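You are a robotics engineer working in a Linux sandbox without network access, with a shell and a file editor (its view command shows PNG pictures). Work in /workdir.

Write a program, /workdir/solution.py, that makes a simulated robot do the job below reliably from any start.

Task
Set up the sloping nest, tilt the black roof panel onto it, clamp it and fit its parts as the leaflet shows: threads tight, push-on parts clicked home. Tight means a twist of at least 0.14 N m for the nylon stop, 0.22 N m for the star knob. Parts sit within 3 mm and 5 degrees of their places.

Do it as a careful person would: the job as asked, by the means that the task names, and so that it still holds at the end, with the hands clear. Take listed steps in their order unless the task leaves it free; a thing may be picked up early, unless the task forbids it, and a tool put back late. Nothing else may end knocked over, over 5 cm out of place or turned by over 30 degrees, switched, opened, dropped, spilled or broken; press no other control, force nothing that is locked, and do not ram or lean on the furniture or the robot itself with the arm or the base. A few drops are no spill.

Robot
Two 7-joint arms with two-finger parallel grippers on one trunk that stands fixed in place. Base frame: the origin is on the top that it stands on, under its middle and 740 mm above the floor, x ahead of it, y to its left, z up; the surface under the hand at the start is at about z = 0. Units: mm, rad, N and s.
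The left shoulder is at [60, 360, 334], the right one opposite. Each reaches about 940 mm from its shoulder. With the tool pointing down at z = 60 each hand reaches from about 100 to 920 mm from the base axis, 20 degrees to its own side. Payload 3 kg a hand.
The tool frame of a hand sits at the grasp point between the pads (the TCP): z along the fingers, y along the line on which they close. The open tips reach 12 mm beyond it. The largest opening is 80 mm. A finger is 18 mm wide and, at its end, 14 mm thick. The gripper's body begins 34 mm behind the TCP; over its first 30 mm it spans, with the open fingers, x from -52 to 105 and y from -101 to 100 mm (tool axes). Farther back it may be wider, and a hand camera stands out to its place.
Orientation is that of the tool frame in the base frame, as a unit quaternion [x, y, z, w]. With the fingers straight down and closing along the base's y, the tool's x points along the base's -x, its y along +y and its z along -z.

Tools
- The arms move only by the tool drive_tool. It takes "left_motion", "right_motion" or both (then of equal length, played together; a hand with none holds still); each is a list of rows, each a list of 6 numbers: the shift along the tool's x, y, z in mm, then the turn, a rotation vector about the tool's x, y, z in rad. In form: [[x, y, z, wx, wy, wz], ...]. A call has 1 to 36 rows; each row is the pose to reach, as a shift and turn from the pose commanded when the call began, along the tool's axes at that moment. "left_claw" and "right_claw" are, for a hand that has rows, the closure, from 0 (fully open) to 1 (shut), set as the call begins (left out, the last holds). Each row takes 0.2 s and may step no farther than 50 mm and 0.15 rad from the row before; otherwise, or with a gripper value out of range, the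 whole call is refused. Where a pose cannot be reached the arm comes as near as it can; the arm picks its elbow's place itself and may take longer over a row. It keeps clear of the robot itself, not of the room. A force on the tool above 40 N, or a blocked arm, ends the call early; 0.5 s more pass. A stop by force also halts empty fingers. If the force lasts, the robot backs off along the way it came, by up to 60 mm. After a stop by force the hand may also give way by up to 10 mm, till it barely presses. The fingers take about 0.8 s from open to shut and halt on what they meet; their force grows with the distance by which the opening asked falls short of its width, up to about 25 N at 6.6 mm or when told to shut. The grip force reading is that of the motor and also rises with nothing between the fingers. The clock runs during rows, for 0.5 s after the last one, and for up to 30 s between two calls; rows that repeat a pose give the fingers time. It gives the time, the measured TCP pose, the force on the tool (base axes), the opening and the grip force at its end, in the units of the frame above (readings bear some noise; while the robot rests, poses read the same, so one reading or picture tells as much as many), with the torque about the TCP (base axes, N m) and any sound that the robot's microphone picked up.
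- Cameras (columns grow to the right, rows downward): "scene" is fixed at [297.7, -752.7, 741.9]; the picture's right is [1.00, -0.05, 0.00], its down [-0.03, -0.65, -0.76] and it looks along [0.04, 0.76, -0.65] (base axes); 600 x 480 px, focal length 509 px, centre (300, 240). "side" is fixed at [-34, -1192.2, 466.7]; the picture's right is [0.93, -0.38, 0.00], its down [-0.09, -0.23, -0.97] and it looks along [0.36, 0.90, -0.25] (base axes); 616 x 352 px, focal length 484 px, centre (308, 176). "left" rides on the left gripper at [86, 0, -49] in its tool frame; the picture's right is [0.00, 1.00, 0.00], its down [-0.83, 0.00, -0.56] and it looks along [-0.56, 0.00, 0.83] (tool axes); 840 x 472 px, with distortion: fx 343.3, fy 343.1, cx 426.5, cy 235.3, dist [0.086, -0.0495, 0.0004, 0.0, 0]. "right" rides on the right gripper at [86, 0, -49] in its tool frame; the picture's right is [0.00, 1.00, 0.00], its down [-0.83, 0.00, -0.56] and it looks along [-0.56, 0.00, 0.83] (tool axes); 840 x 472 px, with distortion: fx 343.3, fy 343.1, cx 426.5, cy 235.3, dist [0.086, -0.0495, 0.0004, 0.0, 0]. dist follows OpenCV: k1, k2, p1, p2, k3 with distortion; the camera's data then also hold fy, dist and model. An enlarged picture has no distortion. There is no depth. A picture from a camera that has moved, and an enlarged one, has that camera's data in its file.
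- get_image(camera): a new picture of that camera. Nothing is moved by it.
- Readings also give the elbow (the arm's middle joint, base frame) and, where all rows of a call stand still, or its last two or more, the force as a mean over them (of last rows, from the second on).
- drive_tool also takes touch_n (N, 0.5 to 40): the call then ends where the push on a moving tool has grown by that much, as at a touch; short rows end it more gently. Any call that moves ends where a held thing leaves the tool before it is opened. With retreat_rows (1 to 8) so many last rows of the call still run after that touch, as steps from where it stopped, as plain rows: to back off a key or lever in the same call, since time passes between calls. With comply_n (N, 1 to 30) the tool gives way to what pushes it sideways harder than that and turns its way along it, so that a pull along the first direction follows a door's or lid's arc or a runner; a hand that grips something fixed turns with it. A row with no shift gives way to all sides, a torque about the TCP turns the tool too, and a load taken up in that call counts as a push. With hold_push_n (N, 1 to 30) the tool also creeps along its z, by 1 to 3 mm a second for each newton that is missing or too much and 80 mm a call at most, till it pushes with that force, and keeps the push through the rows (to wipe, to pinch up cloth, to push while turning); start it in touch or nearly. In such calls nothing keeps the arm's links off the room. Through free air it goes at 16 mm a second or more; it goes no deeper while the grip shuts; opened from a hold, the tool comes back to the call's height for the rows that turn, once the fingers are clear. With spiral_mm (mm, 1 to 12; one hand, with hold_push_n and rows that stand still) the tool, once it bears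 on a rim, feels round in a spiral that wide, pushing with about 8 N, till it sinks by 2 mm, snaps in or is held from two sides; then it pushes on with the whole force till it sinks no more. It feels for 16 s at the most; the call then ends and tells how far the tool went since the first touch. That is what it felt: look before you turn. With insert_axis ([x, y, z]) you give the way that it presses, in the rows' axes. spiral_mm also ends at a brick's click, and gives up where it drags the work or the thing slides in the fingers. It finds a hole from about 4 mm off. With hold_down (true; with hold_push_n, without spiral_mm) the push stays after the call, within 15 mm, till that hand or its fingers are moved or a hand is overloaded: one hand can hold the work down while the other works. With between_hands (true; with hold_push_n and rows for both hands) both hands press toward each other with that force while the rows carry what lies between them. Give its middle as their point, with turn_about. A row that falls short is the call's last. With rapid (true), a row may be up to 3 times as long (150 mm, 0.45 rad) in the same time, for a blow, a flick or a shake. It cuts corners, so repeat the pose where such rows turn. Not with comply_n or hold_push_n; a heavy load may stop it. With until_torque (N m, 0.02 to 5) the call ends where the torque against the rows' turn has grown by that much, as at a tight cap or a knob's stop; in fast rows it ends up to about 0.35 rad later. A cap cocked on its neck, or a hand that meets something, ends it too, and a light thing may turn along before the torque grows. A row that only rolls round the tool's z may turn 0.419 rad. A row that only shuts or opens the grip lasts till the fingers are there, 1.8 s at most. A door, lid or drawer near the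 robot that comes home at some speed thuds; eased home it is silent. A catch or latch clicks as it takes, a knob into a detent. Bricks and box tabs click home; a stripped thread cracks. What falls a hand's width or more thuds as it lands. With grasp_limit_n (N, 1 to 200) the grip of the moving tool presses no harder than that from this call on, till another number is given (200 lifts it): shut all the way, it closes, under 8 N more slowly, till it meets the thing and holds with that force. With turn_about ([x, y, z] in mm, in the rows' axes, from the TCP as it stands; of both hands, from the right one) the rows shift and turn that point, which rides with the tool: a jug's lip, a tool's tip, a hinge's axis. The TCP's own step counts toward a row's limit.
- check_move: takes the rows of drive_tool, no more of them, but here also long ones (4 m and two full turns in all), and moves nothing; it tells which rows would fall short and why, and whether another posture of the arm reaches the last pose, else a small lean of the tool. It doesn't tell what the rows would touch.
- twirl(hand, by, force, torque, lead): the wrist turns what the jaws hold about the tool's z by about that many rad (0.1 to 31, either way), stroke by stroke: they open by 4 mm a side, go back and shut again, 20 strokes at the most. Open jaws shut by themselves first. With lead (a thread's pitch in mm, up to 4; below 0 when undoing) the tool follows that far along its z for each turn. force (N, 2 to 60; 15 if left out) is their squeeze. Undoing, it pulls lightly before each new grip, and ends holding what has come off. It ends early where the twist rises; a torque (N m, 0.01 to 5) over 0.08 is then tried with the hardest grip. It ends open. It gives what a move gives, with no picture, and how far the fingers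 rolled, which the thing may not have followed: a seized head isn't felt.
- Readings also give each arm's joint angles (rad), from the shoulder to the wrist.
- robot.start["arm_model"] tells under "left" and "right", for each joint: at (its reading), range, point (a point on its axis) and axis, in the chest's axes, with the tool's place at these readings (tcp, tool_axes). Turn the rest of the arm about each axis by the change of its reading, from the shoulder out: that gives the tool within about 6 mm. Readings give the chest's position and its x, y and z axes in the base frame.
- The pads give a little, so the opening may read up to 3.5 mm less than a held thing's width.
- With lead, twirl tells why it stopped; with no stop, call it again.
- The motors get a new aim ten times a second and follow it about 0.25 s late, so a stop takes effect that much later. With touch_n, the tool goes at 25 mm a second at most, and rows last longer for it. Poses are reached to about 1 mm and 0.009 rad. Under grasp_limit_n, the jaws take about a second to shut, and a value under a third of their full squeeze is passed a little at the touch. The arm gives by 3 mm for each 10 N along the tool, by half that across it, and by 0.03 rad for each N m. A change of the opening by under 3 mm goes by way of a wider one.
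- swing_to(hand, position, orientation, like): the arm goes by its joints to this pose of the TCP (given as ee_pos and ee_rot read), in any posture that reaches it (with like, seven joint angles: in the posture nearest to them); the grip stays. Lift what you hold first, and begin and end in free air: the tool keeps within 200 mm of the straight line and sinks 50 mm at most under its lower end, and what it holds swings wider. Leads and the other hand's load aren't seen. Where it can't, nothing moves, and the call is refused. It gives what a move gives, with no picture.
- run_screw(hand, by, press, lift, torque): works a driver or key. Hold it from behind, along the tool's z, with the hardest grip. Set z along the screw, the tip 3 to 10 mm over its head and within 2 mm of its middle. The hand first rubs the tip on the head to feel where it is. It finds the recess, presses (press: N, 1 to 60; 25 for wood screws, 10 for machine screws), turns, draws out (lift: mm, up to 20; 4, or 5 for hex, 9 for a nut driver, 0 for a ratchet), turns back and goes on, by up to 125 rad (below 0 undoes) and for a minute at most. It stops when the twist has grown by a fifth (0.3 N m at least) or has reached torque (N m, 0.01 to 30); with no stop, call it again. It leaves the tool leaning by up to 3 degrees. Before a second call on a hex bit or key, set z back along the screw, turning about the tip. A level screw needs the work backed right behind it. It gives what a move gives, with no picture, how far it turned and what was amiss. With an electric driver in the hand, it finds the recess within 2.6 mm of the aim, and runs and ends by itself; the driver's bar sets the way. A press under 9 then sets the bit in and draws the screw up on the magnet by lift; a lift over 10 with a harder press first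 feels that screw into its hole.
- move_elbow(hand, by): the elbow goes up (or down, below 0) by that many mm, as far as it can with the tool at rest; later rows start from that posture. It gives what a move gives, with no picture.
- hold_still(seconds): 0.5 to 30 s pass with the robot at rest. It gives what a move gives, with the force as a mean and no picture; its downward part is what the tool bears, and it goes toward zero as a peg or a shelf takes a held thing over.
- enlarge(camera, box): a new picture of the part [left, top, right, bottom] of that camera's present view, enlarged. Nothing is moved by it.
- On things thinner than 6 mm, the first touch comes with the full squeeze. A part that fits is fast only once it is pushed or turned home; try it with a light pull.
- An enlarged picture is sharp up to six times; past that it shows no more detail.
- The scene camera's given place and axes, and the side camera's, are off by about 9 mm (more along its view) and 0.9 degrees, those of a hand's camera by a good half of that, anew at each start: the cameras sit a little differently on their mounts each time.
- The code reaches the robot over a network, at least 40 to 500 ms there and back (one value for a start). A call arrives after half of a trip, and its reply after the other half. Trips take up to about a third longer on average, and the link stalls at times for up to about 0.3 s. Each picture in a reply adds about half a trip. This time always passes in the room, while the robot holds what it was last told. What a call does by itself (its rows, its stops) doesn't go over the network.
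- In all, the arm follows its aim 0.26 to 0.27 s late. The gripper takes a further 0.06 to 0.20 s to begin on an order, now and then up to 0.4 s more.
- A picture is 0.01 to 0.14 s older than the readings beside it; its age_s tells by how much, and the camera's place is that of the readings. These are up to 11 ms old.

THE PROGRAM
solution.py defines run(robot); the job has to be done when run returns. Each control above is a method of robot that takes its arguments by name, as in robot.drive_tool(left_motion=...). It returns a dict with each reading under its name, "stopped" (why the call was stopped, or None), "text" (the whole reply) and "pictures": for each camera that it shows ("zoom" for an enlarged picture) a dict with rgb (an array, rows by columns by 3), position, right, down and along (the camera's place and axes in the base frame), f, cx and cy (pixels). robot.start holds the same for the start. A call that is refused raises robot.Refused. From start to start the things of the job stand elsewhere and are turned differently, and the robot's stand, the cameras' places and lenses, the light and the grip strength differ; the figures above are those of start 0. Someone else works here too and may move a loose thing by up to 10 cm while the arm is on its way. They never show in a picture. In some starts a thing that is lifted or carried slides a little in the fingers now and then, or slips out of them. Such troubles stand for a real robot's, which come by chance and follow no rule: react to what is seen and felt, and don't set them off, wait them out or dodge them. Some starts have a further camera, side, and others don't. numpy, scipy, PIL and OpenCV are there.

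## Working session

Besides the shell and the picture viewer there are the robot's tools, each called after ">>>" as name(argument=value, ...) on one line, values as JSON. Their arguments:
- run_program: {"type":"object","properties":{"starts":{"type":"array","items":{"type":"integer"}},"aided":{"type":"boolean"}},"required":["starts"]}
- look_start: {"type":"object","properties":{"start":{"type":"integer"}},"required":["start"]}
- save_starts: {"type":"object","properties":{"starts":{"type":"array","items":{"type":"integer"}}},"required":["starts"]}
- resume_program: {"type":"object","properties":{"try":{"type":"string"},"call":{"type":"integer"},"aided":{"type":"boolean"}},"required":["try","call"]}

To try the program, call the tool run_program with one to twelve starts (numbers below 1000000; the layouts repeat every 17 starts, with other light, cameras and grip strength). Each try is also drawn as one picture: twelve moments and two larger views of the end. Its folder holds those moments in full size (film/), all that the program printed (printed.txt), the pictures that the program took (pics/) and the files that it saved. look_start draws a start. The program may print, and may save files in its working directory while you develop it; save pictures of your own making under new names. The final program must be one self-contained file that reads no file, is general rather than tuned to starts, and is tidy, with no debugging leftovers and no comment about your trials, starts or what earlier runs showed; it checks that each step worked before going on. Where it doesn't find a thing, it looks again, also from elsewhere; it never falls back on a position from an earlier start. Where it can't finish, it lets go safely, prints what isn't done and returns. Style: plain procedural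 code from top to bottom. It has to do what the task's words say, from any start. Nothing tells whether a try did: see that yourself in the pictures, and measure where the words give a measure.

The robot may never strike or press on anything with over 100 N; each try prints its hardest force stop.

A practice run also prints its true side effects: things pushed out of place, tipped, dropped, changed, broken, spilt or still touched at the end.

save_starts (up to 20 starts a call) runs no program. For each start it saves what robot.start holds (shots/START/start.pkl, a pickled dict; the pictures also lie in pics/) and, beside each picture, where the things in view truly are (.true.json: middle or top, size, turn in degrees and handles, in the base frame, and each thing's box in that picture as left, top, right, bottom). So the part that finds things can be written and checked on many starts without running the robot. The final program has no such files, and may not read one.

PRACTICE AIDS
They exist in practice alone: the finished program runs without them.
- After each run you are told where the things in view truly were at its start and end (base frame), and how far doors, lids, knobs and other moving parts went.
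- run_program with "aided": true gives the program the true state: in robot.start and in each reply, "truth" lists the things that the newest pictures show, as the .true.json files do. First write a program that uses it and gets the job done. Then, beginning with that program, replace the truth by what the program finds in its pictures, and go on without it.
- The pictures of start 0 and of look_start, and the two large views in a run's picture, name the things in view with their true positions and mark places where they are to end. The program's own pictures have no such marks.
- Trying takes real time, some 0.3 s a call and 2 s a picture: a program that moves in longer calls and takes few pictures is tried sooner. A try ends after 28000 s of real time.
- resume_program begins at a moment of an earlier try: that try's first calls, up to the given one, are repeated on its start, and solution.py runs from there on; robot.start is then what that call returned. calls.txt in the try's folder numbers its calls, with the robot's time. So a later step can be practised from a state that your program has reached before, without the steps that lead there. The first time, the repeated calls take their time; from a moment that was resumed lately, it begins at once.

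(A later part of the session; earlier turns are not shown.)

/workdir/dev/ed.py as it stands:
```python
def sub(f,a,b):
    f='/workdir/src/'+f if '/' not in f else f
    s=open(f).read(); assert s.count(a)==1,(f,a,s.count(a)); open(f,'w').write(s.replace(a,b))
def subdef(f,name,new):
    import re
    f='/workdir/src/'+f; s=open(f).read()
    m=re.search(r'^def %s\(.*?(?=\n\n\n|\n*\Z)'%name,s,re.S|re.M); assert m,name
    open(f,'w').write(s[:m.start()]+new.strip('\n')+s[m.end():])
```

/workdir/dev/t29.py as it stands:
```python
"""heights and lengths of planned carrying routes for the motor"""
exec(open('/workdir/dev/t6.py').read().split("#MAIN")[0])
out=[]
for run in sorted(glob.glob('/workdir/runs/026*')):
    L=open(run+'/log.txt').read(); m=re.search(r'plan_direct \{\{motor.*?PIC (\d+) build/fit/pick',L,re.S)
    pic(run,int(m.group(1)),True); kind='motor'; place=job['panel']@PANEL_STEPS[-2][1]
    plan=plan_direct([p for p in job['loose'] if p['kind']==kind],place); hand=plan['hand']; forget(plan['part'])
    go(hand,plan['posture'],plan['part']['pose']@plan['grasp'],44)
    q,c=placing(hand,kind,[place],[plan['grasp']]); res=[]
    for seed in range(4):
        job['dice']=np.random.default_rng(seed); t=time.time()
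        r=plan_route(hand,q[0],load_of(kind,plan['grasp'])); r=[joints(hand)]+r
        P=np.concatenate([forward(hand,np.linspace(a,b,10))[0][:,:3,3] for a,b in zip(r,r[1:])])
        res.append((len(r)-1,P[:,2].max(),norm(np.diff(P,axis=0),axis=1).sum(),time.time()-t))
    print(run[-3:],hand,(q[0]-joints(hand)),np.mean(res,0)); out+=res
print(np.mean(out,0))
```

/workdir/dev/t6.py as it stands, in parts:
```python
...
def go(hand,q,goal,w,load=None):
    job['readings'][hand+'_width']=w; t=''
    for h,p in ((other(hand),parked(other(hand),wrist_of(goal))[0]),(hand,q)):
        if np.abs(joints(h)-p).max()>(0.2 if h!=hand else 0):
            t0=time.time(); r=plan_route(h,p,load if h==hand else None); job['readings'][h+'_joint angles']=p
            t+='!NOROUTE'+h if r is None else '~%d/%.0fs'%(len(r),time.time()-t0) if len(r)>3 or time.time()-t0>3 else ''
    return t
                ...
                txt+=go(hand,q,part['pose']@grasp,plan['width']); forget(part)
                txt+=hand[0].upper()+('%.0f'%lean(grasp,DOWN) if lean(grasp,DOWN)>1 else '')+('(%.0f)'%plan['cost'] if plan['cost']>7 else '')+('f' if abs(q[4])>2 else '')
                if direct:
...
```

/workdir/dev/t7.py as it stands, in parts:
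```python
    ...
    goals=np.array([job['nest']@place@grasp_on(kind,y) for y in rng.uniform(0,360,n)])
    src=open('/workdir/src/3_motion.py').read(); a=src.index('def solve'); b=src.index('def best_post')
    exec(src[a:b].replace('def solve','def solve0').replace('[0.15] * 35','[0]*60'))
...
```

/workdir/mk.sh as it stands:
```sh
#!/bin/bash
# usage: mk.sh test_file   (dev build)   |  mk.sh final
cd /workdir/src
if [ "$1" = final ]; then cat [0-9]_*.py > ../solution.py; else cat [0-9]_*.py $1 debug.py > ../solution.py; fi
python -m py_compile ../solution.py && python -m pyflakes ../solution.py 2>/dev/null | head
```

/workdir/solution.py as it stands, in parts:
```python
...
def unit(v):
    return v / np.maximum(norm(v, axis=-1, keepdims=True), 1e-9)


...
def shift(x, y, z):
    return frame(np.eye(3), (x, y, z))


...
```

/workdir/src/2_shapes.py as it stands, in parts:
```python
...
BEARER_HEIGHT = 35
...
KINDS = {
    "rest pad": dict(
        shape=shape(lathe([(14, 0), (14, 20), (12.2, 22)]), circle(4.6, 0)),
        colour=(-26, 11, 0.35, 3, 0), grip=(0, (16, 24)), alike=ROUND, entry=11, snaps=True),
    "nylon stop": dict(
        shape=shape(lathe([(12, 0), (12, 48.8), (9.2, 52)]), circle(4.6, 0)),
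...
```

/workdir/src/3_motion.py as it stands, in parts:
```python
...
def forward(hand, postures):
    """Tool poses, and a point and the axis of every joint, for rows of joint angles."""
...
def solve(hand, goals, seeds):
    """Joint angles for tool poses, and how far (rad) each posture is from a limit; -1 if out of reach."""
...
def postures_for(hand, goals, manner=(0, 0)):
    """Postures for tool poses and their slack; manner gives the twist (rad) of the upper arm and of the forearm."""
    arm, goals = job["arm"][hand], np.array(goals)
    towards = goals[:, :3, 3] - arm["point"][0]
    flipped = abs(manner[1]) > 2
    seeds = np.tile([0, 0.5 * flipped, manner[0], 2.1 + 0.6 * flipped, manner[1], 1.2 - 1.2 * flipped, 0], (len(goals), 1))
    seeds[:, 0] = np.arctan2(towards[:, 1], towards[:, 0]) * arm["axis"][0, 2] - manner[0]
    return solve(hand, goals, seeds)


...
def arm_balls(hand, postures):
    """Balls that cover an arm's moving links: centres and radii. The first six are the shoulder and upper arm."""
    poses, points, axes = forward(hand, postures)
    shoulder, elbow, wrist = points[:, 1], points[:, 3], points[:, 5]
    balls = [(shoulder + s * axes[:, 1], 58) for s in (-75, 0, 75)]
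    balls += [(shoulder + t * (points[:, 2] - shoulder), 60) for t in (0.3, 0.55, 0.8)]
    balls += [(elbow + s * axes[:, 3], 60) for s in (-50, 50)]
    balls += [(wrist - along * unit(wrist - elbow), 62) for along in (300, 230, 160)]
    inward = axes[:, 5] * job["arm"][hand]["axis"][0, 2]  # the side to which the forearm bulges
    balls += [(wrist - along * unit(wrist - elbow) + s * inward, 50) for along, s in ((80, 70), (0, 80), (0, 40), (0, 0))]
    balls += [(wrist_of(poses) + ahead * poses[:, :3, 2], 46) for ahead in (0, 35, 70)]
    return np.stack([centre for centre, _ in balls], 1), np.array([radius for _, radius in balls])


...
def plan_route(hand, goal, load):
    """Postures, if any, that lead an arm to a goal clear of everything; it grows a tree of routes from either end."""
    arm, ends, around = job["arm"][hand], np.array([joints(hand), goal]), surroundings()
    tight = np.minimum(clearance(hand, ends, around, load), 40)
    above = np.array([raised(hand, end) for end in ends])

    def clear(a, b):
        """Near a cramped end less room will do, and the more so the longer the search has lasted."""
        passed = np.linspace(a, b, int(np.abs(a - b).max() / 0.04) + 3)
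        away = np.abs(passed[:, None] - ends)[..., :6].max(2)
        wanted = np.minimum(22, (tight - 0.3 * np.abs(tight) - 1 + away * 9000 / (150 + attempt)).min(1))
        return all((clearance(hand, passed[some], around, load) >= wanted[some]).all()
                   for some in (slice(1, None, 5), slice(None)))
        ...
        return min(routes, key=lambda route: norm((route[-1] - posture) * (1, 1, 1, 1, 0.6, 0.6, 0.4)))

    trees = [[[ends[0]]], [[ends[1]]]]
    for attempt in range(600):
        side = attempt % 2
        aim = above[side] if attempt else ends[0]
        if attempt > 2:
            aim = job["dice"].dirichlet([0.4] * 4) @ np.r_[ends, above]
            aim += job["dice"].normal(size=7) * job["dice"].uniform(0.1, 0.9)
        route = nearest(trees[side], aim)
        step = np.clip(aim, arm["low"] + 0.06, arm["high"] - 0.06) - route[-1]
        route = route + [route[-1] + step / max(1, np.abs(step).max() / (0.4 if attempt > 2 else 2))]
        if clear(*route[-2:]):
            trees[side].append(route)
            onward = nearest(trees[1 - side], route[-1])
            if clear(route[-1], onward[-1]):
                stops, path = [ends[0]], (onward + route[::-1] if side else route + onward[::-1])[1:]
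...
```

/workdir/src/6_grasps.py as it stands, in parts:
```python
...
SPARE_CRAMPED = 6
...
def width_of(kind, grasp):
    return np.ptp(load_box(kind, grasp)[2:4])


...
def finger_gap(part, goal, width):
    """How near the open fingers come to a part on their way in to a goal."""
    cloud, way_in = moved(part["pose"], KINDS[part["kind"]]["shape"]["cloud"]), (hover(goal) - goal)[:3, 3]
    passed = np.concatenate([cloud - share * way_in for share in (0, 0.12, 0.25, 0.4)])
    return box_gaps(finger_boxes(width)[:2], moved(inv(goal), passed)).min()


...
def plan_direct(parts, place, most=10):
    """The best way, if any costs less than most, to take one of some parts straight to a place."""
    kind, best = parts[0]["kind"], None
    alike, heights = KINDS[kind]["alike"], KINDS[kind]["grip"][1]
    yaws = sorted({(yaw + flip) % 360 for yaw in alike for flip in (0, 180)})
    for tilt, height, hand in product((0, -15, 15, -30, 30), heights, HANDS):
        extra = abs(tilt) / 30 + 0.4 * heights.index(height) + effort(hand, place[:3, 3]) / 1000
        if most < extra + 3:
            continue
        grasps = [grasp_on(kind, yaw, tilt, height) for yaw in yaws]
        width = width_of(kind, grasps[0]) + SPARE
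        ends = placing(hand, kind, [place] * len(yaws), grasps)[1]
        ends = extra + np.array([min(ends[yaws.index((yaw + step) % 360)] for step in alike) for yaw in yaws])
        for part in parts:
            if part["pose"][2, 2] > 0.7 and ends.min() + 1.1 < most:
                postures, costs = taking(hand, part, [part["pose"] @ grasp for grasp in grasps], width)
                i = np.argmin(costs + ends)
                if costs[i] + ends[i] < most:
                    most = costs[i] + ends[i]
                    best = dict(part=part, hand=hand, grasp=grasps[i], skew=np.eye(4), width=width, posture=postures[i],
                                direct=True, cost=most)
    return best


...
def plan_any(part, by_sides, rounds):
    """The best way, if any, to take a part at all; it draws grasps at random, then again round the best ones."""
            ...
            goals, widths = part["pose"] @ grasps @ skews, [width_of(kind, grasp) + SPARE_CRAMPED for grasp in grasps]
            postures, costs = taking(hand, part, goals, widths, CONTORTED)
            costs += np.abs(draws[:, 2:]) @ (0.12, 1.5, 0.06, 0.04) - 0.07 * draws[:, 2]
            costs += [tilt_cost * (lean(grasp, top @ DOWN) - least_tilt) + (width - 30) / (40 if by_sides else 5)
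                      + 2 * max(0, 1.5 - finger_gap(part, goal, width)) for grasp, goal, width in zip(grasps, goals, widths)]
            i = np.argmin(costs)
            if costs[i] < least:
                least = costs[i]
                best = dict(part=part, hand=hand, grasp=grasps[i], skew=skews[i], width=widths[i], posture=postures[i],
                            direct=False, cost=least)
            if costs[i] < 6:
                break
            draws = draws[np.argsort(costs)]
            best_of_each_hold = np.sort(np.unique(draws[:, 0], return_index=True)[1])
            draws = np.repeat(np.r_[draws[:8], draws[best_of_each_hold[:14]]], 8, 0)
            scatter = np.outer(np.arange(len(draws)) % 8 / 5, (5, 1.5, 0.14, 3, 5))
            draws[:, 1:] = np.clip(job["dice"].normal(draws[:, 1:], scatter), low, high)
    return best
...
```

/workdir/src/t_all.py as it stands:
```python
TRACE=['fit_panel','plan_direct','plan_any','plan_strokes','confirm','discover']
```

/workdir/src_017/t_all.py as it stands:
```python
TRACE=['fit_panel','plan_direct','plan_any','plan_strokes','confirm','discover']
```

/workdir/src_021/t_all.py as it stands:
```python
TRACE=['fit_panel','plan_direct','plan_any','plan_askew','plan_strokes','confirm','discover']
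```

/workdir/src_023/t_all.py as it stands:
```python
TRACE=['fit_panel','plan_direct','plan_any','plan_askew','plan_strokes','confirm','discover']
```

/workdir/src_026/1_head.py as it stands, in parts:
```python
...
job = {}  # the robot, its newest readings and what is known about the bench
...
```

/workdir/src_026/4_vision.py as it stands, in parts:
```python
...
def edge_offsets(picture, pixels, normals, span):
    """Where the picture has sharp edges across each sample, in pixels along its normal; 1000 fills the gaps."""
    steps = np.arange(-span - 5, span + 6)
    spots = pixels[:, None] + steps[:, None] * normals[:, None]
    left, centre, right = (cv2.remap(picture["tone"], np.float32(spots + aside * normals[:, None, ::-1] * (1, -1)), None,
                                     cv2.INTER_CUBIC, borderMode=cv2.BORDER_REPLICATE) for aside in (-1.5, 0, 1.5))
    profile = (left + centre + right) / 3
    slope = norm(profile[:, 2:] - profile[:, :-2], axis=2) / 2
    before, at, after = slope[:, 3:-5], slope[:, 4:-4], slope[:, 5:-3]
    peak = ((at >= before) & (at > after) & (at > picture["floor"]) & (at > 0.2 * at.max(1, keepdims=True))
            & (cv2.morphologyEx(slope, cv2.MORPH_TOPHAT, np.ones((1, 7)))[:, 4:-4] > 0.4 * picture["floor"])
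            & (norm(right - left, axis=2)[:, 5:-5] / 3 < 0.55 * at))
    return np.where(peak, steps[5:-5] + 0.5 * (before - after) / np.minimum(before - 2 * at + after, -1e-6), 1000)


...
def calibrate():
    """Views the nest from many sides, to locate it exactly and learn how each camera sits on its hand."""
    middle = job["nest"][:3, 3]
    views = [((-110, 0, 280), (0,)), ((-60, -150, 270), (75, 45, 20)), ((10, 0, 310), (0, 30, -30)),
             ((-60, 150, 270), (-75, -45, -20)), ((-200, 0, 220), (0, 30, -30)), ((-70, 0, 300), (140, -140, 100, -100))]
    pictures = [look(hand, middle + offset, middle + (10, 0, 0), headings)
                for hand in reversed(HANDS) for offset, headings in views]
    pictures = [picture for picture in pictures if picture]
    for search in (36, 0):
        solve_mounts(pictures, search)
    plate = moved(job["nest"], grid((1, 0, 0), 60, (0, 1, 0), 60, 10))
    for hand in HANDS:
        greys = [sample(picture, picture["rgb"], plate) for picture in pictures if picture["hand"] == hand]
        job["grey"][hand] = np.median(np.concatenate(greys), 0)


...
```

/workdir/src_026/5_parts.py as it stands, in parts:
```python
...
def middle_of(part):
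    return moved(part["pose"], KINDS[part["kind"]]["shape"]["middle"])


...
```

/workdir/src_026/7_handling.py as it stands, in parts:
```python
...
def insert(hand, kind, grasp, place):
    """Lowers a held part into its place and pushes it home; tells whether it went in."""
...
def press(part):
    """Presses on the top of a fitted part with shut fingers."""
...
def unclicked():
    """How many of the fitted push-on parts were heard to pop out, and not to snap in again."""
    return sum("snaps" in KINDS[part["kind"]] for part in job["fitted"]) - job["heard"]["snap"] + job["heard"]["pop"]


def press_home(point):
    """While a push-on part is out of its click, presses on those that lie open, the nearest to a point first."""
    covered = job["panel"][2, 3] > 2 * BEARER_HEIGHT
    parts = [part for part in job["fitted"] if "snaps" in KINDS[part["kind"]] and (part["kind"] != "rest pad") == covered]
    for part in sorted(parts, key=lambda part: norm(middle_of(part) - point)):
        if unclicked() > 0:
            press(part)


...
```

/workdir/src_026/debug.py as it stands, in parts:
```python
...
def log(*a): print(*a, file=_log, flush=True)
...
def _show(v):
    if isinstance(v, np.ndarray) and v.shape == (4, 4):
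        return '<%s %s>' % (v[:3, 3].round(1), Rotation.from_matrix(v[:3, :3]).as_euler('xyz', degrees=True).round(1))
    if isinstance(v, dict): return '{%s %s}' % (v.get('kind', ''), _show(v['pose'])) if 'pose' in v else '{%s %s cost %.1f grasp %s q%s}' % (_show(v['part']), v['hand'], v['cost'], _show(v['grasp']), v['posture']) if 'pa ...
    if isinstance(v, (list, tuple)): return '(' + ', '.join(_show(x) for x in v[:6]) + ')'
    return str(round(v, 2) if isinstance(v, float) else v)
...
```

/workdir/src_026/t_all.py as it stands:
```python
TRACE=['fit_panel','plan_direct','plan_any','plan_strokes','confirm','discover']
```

```bash
cd /workdir && sed -i "s/if r is None else/if not r else/" dev/t6.py && python - <<'EOF'
import sys; sys.path.insert(0,'/workdir/dev')
from ed import *
sub('3_motion.py','''            aim += job["dice"].normal(size=7) * job["dice"].uniform(0.1, 0.9)''','''            aim += job["dice"].normal(size=7) * job["dice"].uniform(0.1, 0.9) * min(1, attempt / 100)''')
EOF
python dev/t29.py
```

```text
301 left [-0.57 -0.9   0.    0.99 -1.01 -0.42 -0.69] [  2.   300.   628.29   0.19]
302 right [ 0.49 -0.1  -0.04 -0.2  -1.64  0.01  1.47] [  2.75 319.01 656.52   0.47]
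303 right [ 0.64 -0.11 -0.05 -0.15 -1.36 -0.05  1.75] [  4.   358.   794.38   0.7 ]
304 right [ 1.31 -0.42 -0.64  0.1  -0.48 -0.09  0.54] [  3.   300.   681.41   0.16]
305 right [ 0.47 -0.16 -0.02 -0.11 -1.72 -0.14  1.78] [  3.   321.42 719.23   0.55]
307 right [ 0.58  0.05 -0.01 -0.46 -0.71  0.31  1.08] [  2.   300.   555.38   0.19]
309 right [ 0.67 -0.13 -0.02 -0.15 -0.73  0.13  1.44] [  2.   300.   590.18   0.21]
310 right [ 0.71 -0.3  -0.04  0.14 -1.51 -0.27  2.14] [  3.25 352.3  809.03   0.75]
312 right [ 0.56 -0.11 -0.08 -0.2  -1.4   0.07  1.17] [  3.   320.74 740.06   0.48]
313 right [ 0.64 -0.08 -0.06 -0.23 -1.34  0.13  1.24] [  3.5  322.84 737.49   0.49]
315 right [ 0.76 -0.19 -0.01 -0.1  -0.8   0.17  1.47] [  3.25 325.2  751.6    0.47]
316 right [ 0.68 -0.1  -0.   -0.26 -0.81  0.24  1.12] [  3.   315.39 670.96   0.41]
[  2.9  319.58 694.55   0.42]
```

```bash
cd /workdir && cat dev/ev.py | head -40; python - <<'EOF'
import sys,re; sys.path.insert(0,'/workdir/dev')
from ed import *
subdef('3_motion.py','raised','''
def raised(hand, posture, height):
    """A posture with the tool at least at some height, and at a comfortable distance from the shoulder."""
    pose, shoulder = forward(hand, posture)[0][0], job["arm"][hand]["point"][0]
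    out = (pose[:3, 3] - shoulder) * (1, 1, 0)
    goal = shift(*unit(out)[:2] * (np.clip(norm(out), 350, 680) - norm(out)), max(0, height - pose[2, 3])) @ pose
    return np.r_[solve(hand, [goal], [posture])[0][0, :6], posture[6]]
''')
sub('3_motion.py','raised(hand, end) for','raised(hand, end, 250 if load else 300) for')
for f in ('7_handling.py','8_panel.py'):
    s=open('src/'+f).read()
    s=re.sub(r"^ *log\(.*\n","",s,flags=re.M)
    s=re.sub(r"^ *print\('.*\n","",s,flags=re.M)
    s=re.sub(r"^ *if plan\[\"direct\"\] and not fast: print.*\n","",s,flags=re.M)
    open('src/'+f,'w').write(s)
sub('6_grasps.py','''                    best = dict(part=part, hand=hand, grasp=grasps[i], skew=np.eye(4), width=width, posture=postures[i],
                                direct=True, cost=most)''','''                    best = dict(part=part, hand=hand, grasp=grasps[i], skew=np.eye(4), width=width,
                                posture=postures[i], direct=True)''')
sub('6_grasps.py','''                best = dict(part=part, hand=hand, grasp=grasps[i], skew=skews[i], width=widths[i], posture=postures[i],
                            direct=False, cost=least)''','''                best = dict(part=part, hand=hand, grasp=grasps[i], skew=skews[i], width=widths[i],
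                            posture=postures[i], direct=False)''')
EOF
sed -i "s/v\['cost'\]/0/" src/debug.py; sed -i "s/plan\['cost'\]/0/g" dev/*.py
cat >> src/debug.py <<'EOF'
_in_hand, _pick, _fasten, _height_seen = in_hand, pick, fasten, height_seen
def in_hand(hand, kind, grasp):
    seen = _in_hand(hand, kind, grasp); log('   in hand', _show(grasp @ inv(seen))); return seen
def _pick2(plan):
    r = _pick(plan)
    if not r: print('pick failed', plan['part']['kind'])
    return r
def _fasten2(hand, kind, grasp, place):
    r = _fasten(hand, kind, grasp, place)
    if not r: print('not fastened', kind)
    return r
def height_seen(part, pictures):
    r = _height_seen(part, pictures); log('   seen', part['kind'], r, '>', job['heard']); return r
pick, fasten = _pick2, _fasten2
EOF
./mk.sh final; grep -n "log(\|print(" solution.py; wc solution.py; awk 'length>120' solution.py | wc -l; python -m pycodestyle --max-line-length=125 solution.py 2>&1 | head
```

```text
"""one line per pick attempt that did not end in a clean fit"""
import sys,re,glob
for run in sys.argv[1:]:
  for d in sorted(glob.glob('/workdir/runs/'+run)):
    L=open(d+'/log.txt').read().split('\n'); print('==',d.split('/')[-1])
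    idx=[i for i,l in enumerate(L) if re.match(r'  = plan_(direct|any|askew) \{',l)]+[len(L)]
    for a,b in zip(idx,idx[1:]):
        seg=L[a:b]; m=re.match(r'  = plan_(\w+) \{\{(.*?) <(.*?)>\} (\w+) cost (\S+) grasp <(.*?)> q(.*?)\}',seg[0])
        ev=[]
        for l in seg[1:]:
            w=l.split()
            if 'CANNOT' in l: ev.append('%s CANNOT %s'%(w[0],l.split('CANNOT')[1][:150].split(']')[0]))
            elif 'confirm None' in l: ev.append('gone')
            elif 'REFUSED' in l: pass
            elif 'stopped in' in l and not re.search('insert|set_down/drive|lay_panel|lift_panel/drive',l): ev.append('%s %s %s'%(w[0],w[2][-22:],l.split('hand):')[1][:32] if 'hand):' in l else l.split('stopped in')[1][:60]))
            elif 'held thing left' in l: ev.append('%s %s LEFT'%(w[0],w[2][-22:]))
            elif 'short' in l: ev.append('%s %s short'%(w[0],w[2][-22:]))
            elif 'spiral_mm' in l: ev.append('spiral')
            if 'thud' in l or 'crack' in l: ev.append(w[0]+' thud')
            if l.startswith('   in hand'):
                v=[float(x) for x in re.findall(r'-?\d+\.?\d*',l)]
                if max(map(abs,v))>3.5: ev.append('slid %s'%v)
            if l.startswith('   seen') and 'build' not in ''.join(seg[:seg.index(l)][-8:]) and l is next(x for x in seg if x.startswith('   seen')):
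                mm=re.search(r'(>|None) (\S+) ',l)
                if float(mm.group(2))<0.65: ev.append('seen '+mm.group(2))
        if 'set_down' in seg[1]: ev=ev and ev+['(rest)']; seg=seg[:2]
        elif not any('PIC' in l and 'pick' in l for l in seg) and not any('CANNOT' in e for e in ev): ev.append('NOTRAVEL')
        if any('set_down' in l for l in seg[2:]): ev.append('relay')
        if ev and ev!=['spiral'] or (ev and '-s' in sys.argv):
            print(re.sub(r'\s+',' ','%s %s %s %s %s c%s: %s'%(seg[1].split()[0],m.group(1)[0],m.group(2).split()[-1],[round(float(x)) for x in re.findall(r'-?\d+\.?\d*',m.group(3))],m.group(4)[0],m.group(5),'; '.join(ev))).replace(', ',','))
623:    picture["tone"] = 100 * np.log(cv2.GaussianBlur(picture["rgb"].astype(np.float32), (0, 0), 0.8) + 60)
927:        level = np.log((cv2.GaussianBlur(picture["rgb"].astype(np.float32), (0, 0), 1.5) + 8)
1803:            print(f"Not confirmed at the last look: a {part['kind']}.")
1820:        print("The module is built.")
1823:        print(f"Not finished: {trouble}. Not fitted: {', '.join(steps) or 'nothing'}.")
 1825 11883 93072 solution.py
11
python3.13: No module named pycodestyle
```

```bash
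cd /workdir && python - <<'EOF'
import sys,re; sys.path.insert(0,'/workdir/dev')
from ed import *
sub('/workdir/dev/ev.py','''                mm=re.search(r'(>|None) (\\S+) ',l)
                if float(mm.group(2))<0.65: ev.append('seen '+mm.group(2))''','''                if ' 0 >' not in l: ev.append(l.split('>')[0].strip())''')
sub('9_run.py','''            print(f"Not confirmed at the last look: a {part['kind']}.")''','''            raise RuntimeError(f"a {part['kind']} was not seen in its place at the last look")''')
EOF
./mk.sh final; awk 'length>120 {print FILENAME": "FNR": "length": "$0}' src/[0-9]*.py
```

```text
src/3_motion.py: 83: 123:     seeds = np.tile([0, 0.5 * flipped, manner[0], 2.1 + 0.6 * flipped, manner[1], 1.2 - 1.2 * flipped, 0], (len(goals), 1))
src/3_motion.py: 112: 122:     balls += [(wrist - along * unit(wrist - elbow) + s * inward, 50) for along, s in ((80, 70), (0, 80), (0, 40), (0, 0))]
src/4_vision.py: 80: 121:     left, centre, right = (cv2.remap(picture["tone"], np.float32(spots + aside * normals[:, None, ::-1] * (1, -1)), None,
src/4_vision.py: 208: 121:             pose, support = best_fit(NEST, guesses, [picture], (20, 20, 8, 1, 1, 5), axes=np.eye(4), spans=(10, 6, 4, 3))
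src/4_vision.py: 248: 121:              ((-60, 150, 270), (-75, -45, -20)), ((-200, 0, 220), (0, 30, -30)), ((-70, 0, 300), (140, -140, 100, -100))]
src/5_parts.py: 74: 121:     """The best pose of a part near some guesses, and its match (0 to 1); tint is the share that must show its colour."""
src/6_grasps.py: 164: 124:     return [hold for hold in frames if abs(hold[:3, 1] @ level[:3, 2]) < 0.14 and width_of(kind, hold) < 80 - SPARE_CRAMPED]
src/6_grasps.py: 197: 125:                       + 2 * max(0, 1.5 - finger_gap(part, goal, width)) for grasp, goal, width in zip(grasps, goals, widths)]
src/6_grasps.py: 219: 121:     plans = (plan_any(part, by_sides, rounds) for some, rounds in ((parts, 6), (parts, 30), (neighbours, 6), (parts, 40))
src/6_grasps.py: 269: 122:     """How to set a held part down for a better grasp: the part as it will lie, the tool's pose and a posture; or None."""
src/7_handling.py: 258: 122:     parts = [part for part in job["fitted"] if "snaps" in KINDS[part["kind"]] and (part["kind"] != "rest pad") == covered]
```

```bash
cd /workdir && python - <<'EOF'
import sys,re; sys.path.insert(0,'/workdir/dev')
from ed import *
sub('3_motion.py','''    seeds = np.tile([0, 0.5 * flipped, manner[0], 2.1 + 0.6 * flipped, manner[1], 1.2 - 1.2 * flipped, 0], (len(goals), 1))
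''','''    seeds = np.tile([0, shoulder, manner[0], elbow, manner[1], wrist, 0], (len(goals), 1))
''')
sub('3_motion.py','''    flipped = abs(manner[1]) > 2
''','''    shoulder, elbow, wrist = (0.5, 2.7, 0) if abs(manner[1]) > 2 else (0, 2.1, 1.2)
''')
sub('3_motion.py','''    balls += [(wrist - along * unit(wrist - elbow), 62) for along in (300, 230, 160)]
    inward = axes[:, 5] * job["arm"][hand]["axis"][0, 2]  # the side to which the forearm bulges
    balls += [(wrist - along * unit(wrist - elbow) + s * inward, 50) for along, s in ((80, 70), (0, 80), (0, 40), (0, 0))]
''','''    forearm, bulge = unit(wrist - elbow), axes[:, 5] * job["arm"][hand]["axis"][0, 2]
    balls += [(wrist - along * forearm, 62) for along in (300, 230, 160)]
    balls += [(wrist - along * forearm + s * bulge, 50) for along, s in ((80, 70), (0, 80), (0, 40), (0, 0))]
''')
sub('4_vision.py','''    left, centre, right = (cv2.remap(picture["tone"], np.float32(spots + aside * normals[:, None, ::-1] * (1, -1)), None,
                                     cv2.INTER_CUBIC, borderMode=cv2.BORDER_REPLICATE) for aside in (-1.5, 0, 1.5))
''','''    left, centre, right = (cv2.remap(picture["tone"], np.float32(spots + aside * along), None, cv2.INTER_CUBIC,
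                                     borderMode=cv2.BORDER_REPLICATE) for aside in (-1.5, 0, 1.5))
''')
sub('4_vision.py','''    spots = pixels[:, None] + steps[:, None] * normals[:, None]
''','''    spots, along = pixels[:, None] + steps[:, None] * normals[:, None], normals[:, None, ::-1] * (1, -1)
''')
sub('4_vision.py','''(20, 20, 8, 1, 1, 5), axes=np.eye(4), spans=(10, 6, 4, 3))''','''(20, 20, 8, 1, 1, 5), axes=np.eye(4),
                                     spans=(10, 6, 4, 3))''')
sub('4_vision.py','''    views = [((-110, 0, 280), (0,)), ((-60, -150, 270), (75, 45, 20)), ((10, 0, 310), (0, 30, -30)),
             ((-60, 150, 270), (-75, -45, -20)), ((-200, 0, 220), (0, 30, -30)), ((-70, 0, 300), (140, -140, 100, -100))]
''','''    views = [((-110, 0, 280), (0,)), ((-60, -150, 270), (75, 45, 20)),
             ((10, 0, 310), (0, 30, -30)), ((-60, 150, 270), (-75, -45, -20)),
             ((-200, 0, 220), (0, 30, -30)), ((-70, 0, 300), (140, -140, 100, -100))]
''')
sub('5_parts.py','''"""The best pose of a part near some guesses, and its match (0 to 1); tint is the share that must show its colour."""''','''"""A part's best pose near some guesses, and its match (0 to 1); tint is the share that must show its colour."""''')
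sub('6_grasps.py','''    return [hold for hold in frames if abs(hold[:3, 1] @ level[:3, 2]) < 0.14 and width_of(kind, hold) < 80 - SPARE_CRAMPED]''','''    return [hold for hold in frames
            if abs(hold[:3, 1] @ level[:3, 2]) < 0.14 and width_of(kind, hold) < 80 - SPARE_CRAMPED]''')
sub('6_grasps.py','''finger_gap(part, goal, width)) for grasp, goal, width in zip(grasps, goals, widths)]''','''finger_gap(part, goal, width))
                      for grasp, goal, width in zip(grasps, goals, widths)]''')
sub('6_grasps.py','''    plans = (plan_any(part, by_sides, rounds) for some, rounds in ((parts, 6), (parts, 30), (neighbours, 6), (parts, 40))
             for by_sides in (True, False) for part in some)
    return plan_direct(parts, place) or next(filter(None, plans), None)''','''    plan = plan_direct(parts, place)
    for some, rounds in ((parts, 6), (parts, 30), (neighbours, 6), (parts, 40)):
        for by_sides, part in product((True, False), some):
            plan = plan or plan_any(part, by_sides, rounds)
    return plan''')
sub('6_grasps.py','''"""How to set a held part down for a better grasp: the part as it will lie, the tool's pose and a posture; or None."""''','''"""How, if at all, to set a held part down for a better grasp: the part as it will lie, tool pose and posture."""''')
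sub('7_handling.py','''    covered = job["panel"][2, 3] > 2 * BEARER_HEIGHT
    parts = [part for part in job["fitted"] if "snaps" in KINDS[part["kind"]] and (part["kind"] != "rest pad") == covered]
    for part in sorted(parts, key=lambda part: norm(middle_of(part) - point)):
        if unclicked() > 0:
            press(part)''','''    covered = ["rest pad"] if job["panel"][2, 3] > 2 * BEARER_HEIGHT else []
    for part in sorted(job["fitted"], key=lambda part: norm(middle_of(part) - point)):
        if unclicked() > 0 and "snaps" in KINDS[part["kind"]] and part["kind"] not in covered:
            press(part)''')
EOF
./mk.sh t_all.py; (timeout 560 python dev/t26.py 1 16 > /tmp/o1.txt 2>&1 &) ; timeout 560 python dev/t6.py 1 7 14 0 9 > /tmp/o2.txt 2>&1; cat /tmp/o1.txt /tmp/o2.txt | cut -c1-400
```

```text
0 L8 stop [300 166] h110: R86z27(0)E>91 R53z34(0)>0 R0z26(0) ok 44s
1 L8 pad [104 274] h-120:NOPICK 41s
2 L10 stop [55 55] h70: R44z44(0)>0 R0z26(0) ok 17s
3 L7 pad [256 298] h-90: R90z11(0)E~4/0s>90 R53z22(0)>0 R0z16(0) ok 34s
4 L10 pad [118 292] h10:NOPICK 43s
5 L14 pad [151 356] h50:NOPICK 48s
6 L12 pad [149 356] h-130:NOPICK 54s
7 L13 pad [306 291] h-110: R90z11(0)E>90 L42z23(0)>0 L0z16(0) ok 29s
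8 L0 stop [194 -47] h130: L57z28(0)>90 R37z29(0)>0 R0z26(0) ok 27s
9 L4 knob [ 293 -142] h-20: L50z26(0)E>60 R11z32(0)>0 L15z27(0) ok 25s
10 L3 buffer [ 426 -152] h-40: R63z38(0)~4/1s>0 L0z36(0) ok 17s
11 L15 pad [305 269] h-100: R87z13(0)E>87 R76z22(0)>90 R56z20(0)>0 L0z16(0) ok 37s
12 L14 knob [321 -78] h100: L63z28(0)>90 L37z27(0)>0 L0z25(0) ok 17s
14 L14 stop [252 145] h-70: R97z24(0)E>91 L38z37(0)>0 R0z26(0) ok 35s
1 [380. 200.] pad:L14f~6/7s>[ 620 -140]R pad:R~4/0s>[ 620 -140]R sto:R15[0,60]q0.72 sto:Rq0.61 kno:R15q0.65 kno:Lq0.53 spo:R36>[ 320 -140]R15 128s
7 [380. 200.] pad:R11>[ 500 -220]L pad:R35>[ 500 -220]R pad:L15f~4/1s>[ 500 -220]R sto:R15[0,60]q0.72 sto:Rq0.61 kno:R30q0.80 kno:L15q0.88 spo:R30f 154s
14 [380. 200.] pad:Lf~6/2s>[440 -80]R sto:R15[0,60]q0.72 sto:Rq0.61 kno:R15q0.61 kno:Lq0.53 spo:~4/1sR15~4/2s mot:~4/0sR15 92s
0 [430.  50.] sto:Rq0.56 sto:Lq0.47 bar:R15f bar:L1>[181  40]R kno:R30q1.29 kno:L15q1.00 spo:L15~4/1s 49s
9 [380. 100.] pad:R19>[ 480 -220]R~4/0s sto:Rq0.66 sto:R30q1.14 bar:R15f kno:R15fq0.46 kno:Lq0.62 spo:R34>[ 400 -260]R 72s
```

```bash
cd /workdir && pkill -f dev/t; ./mk.sh t_all.py && cp -r src src_027
```

```text
(no output)
```

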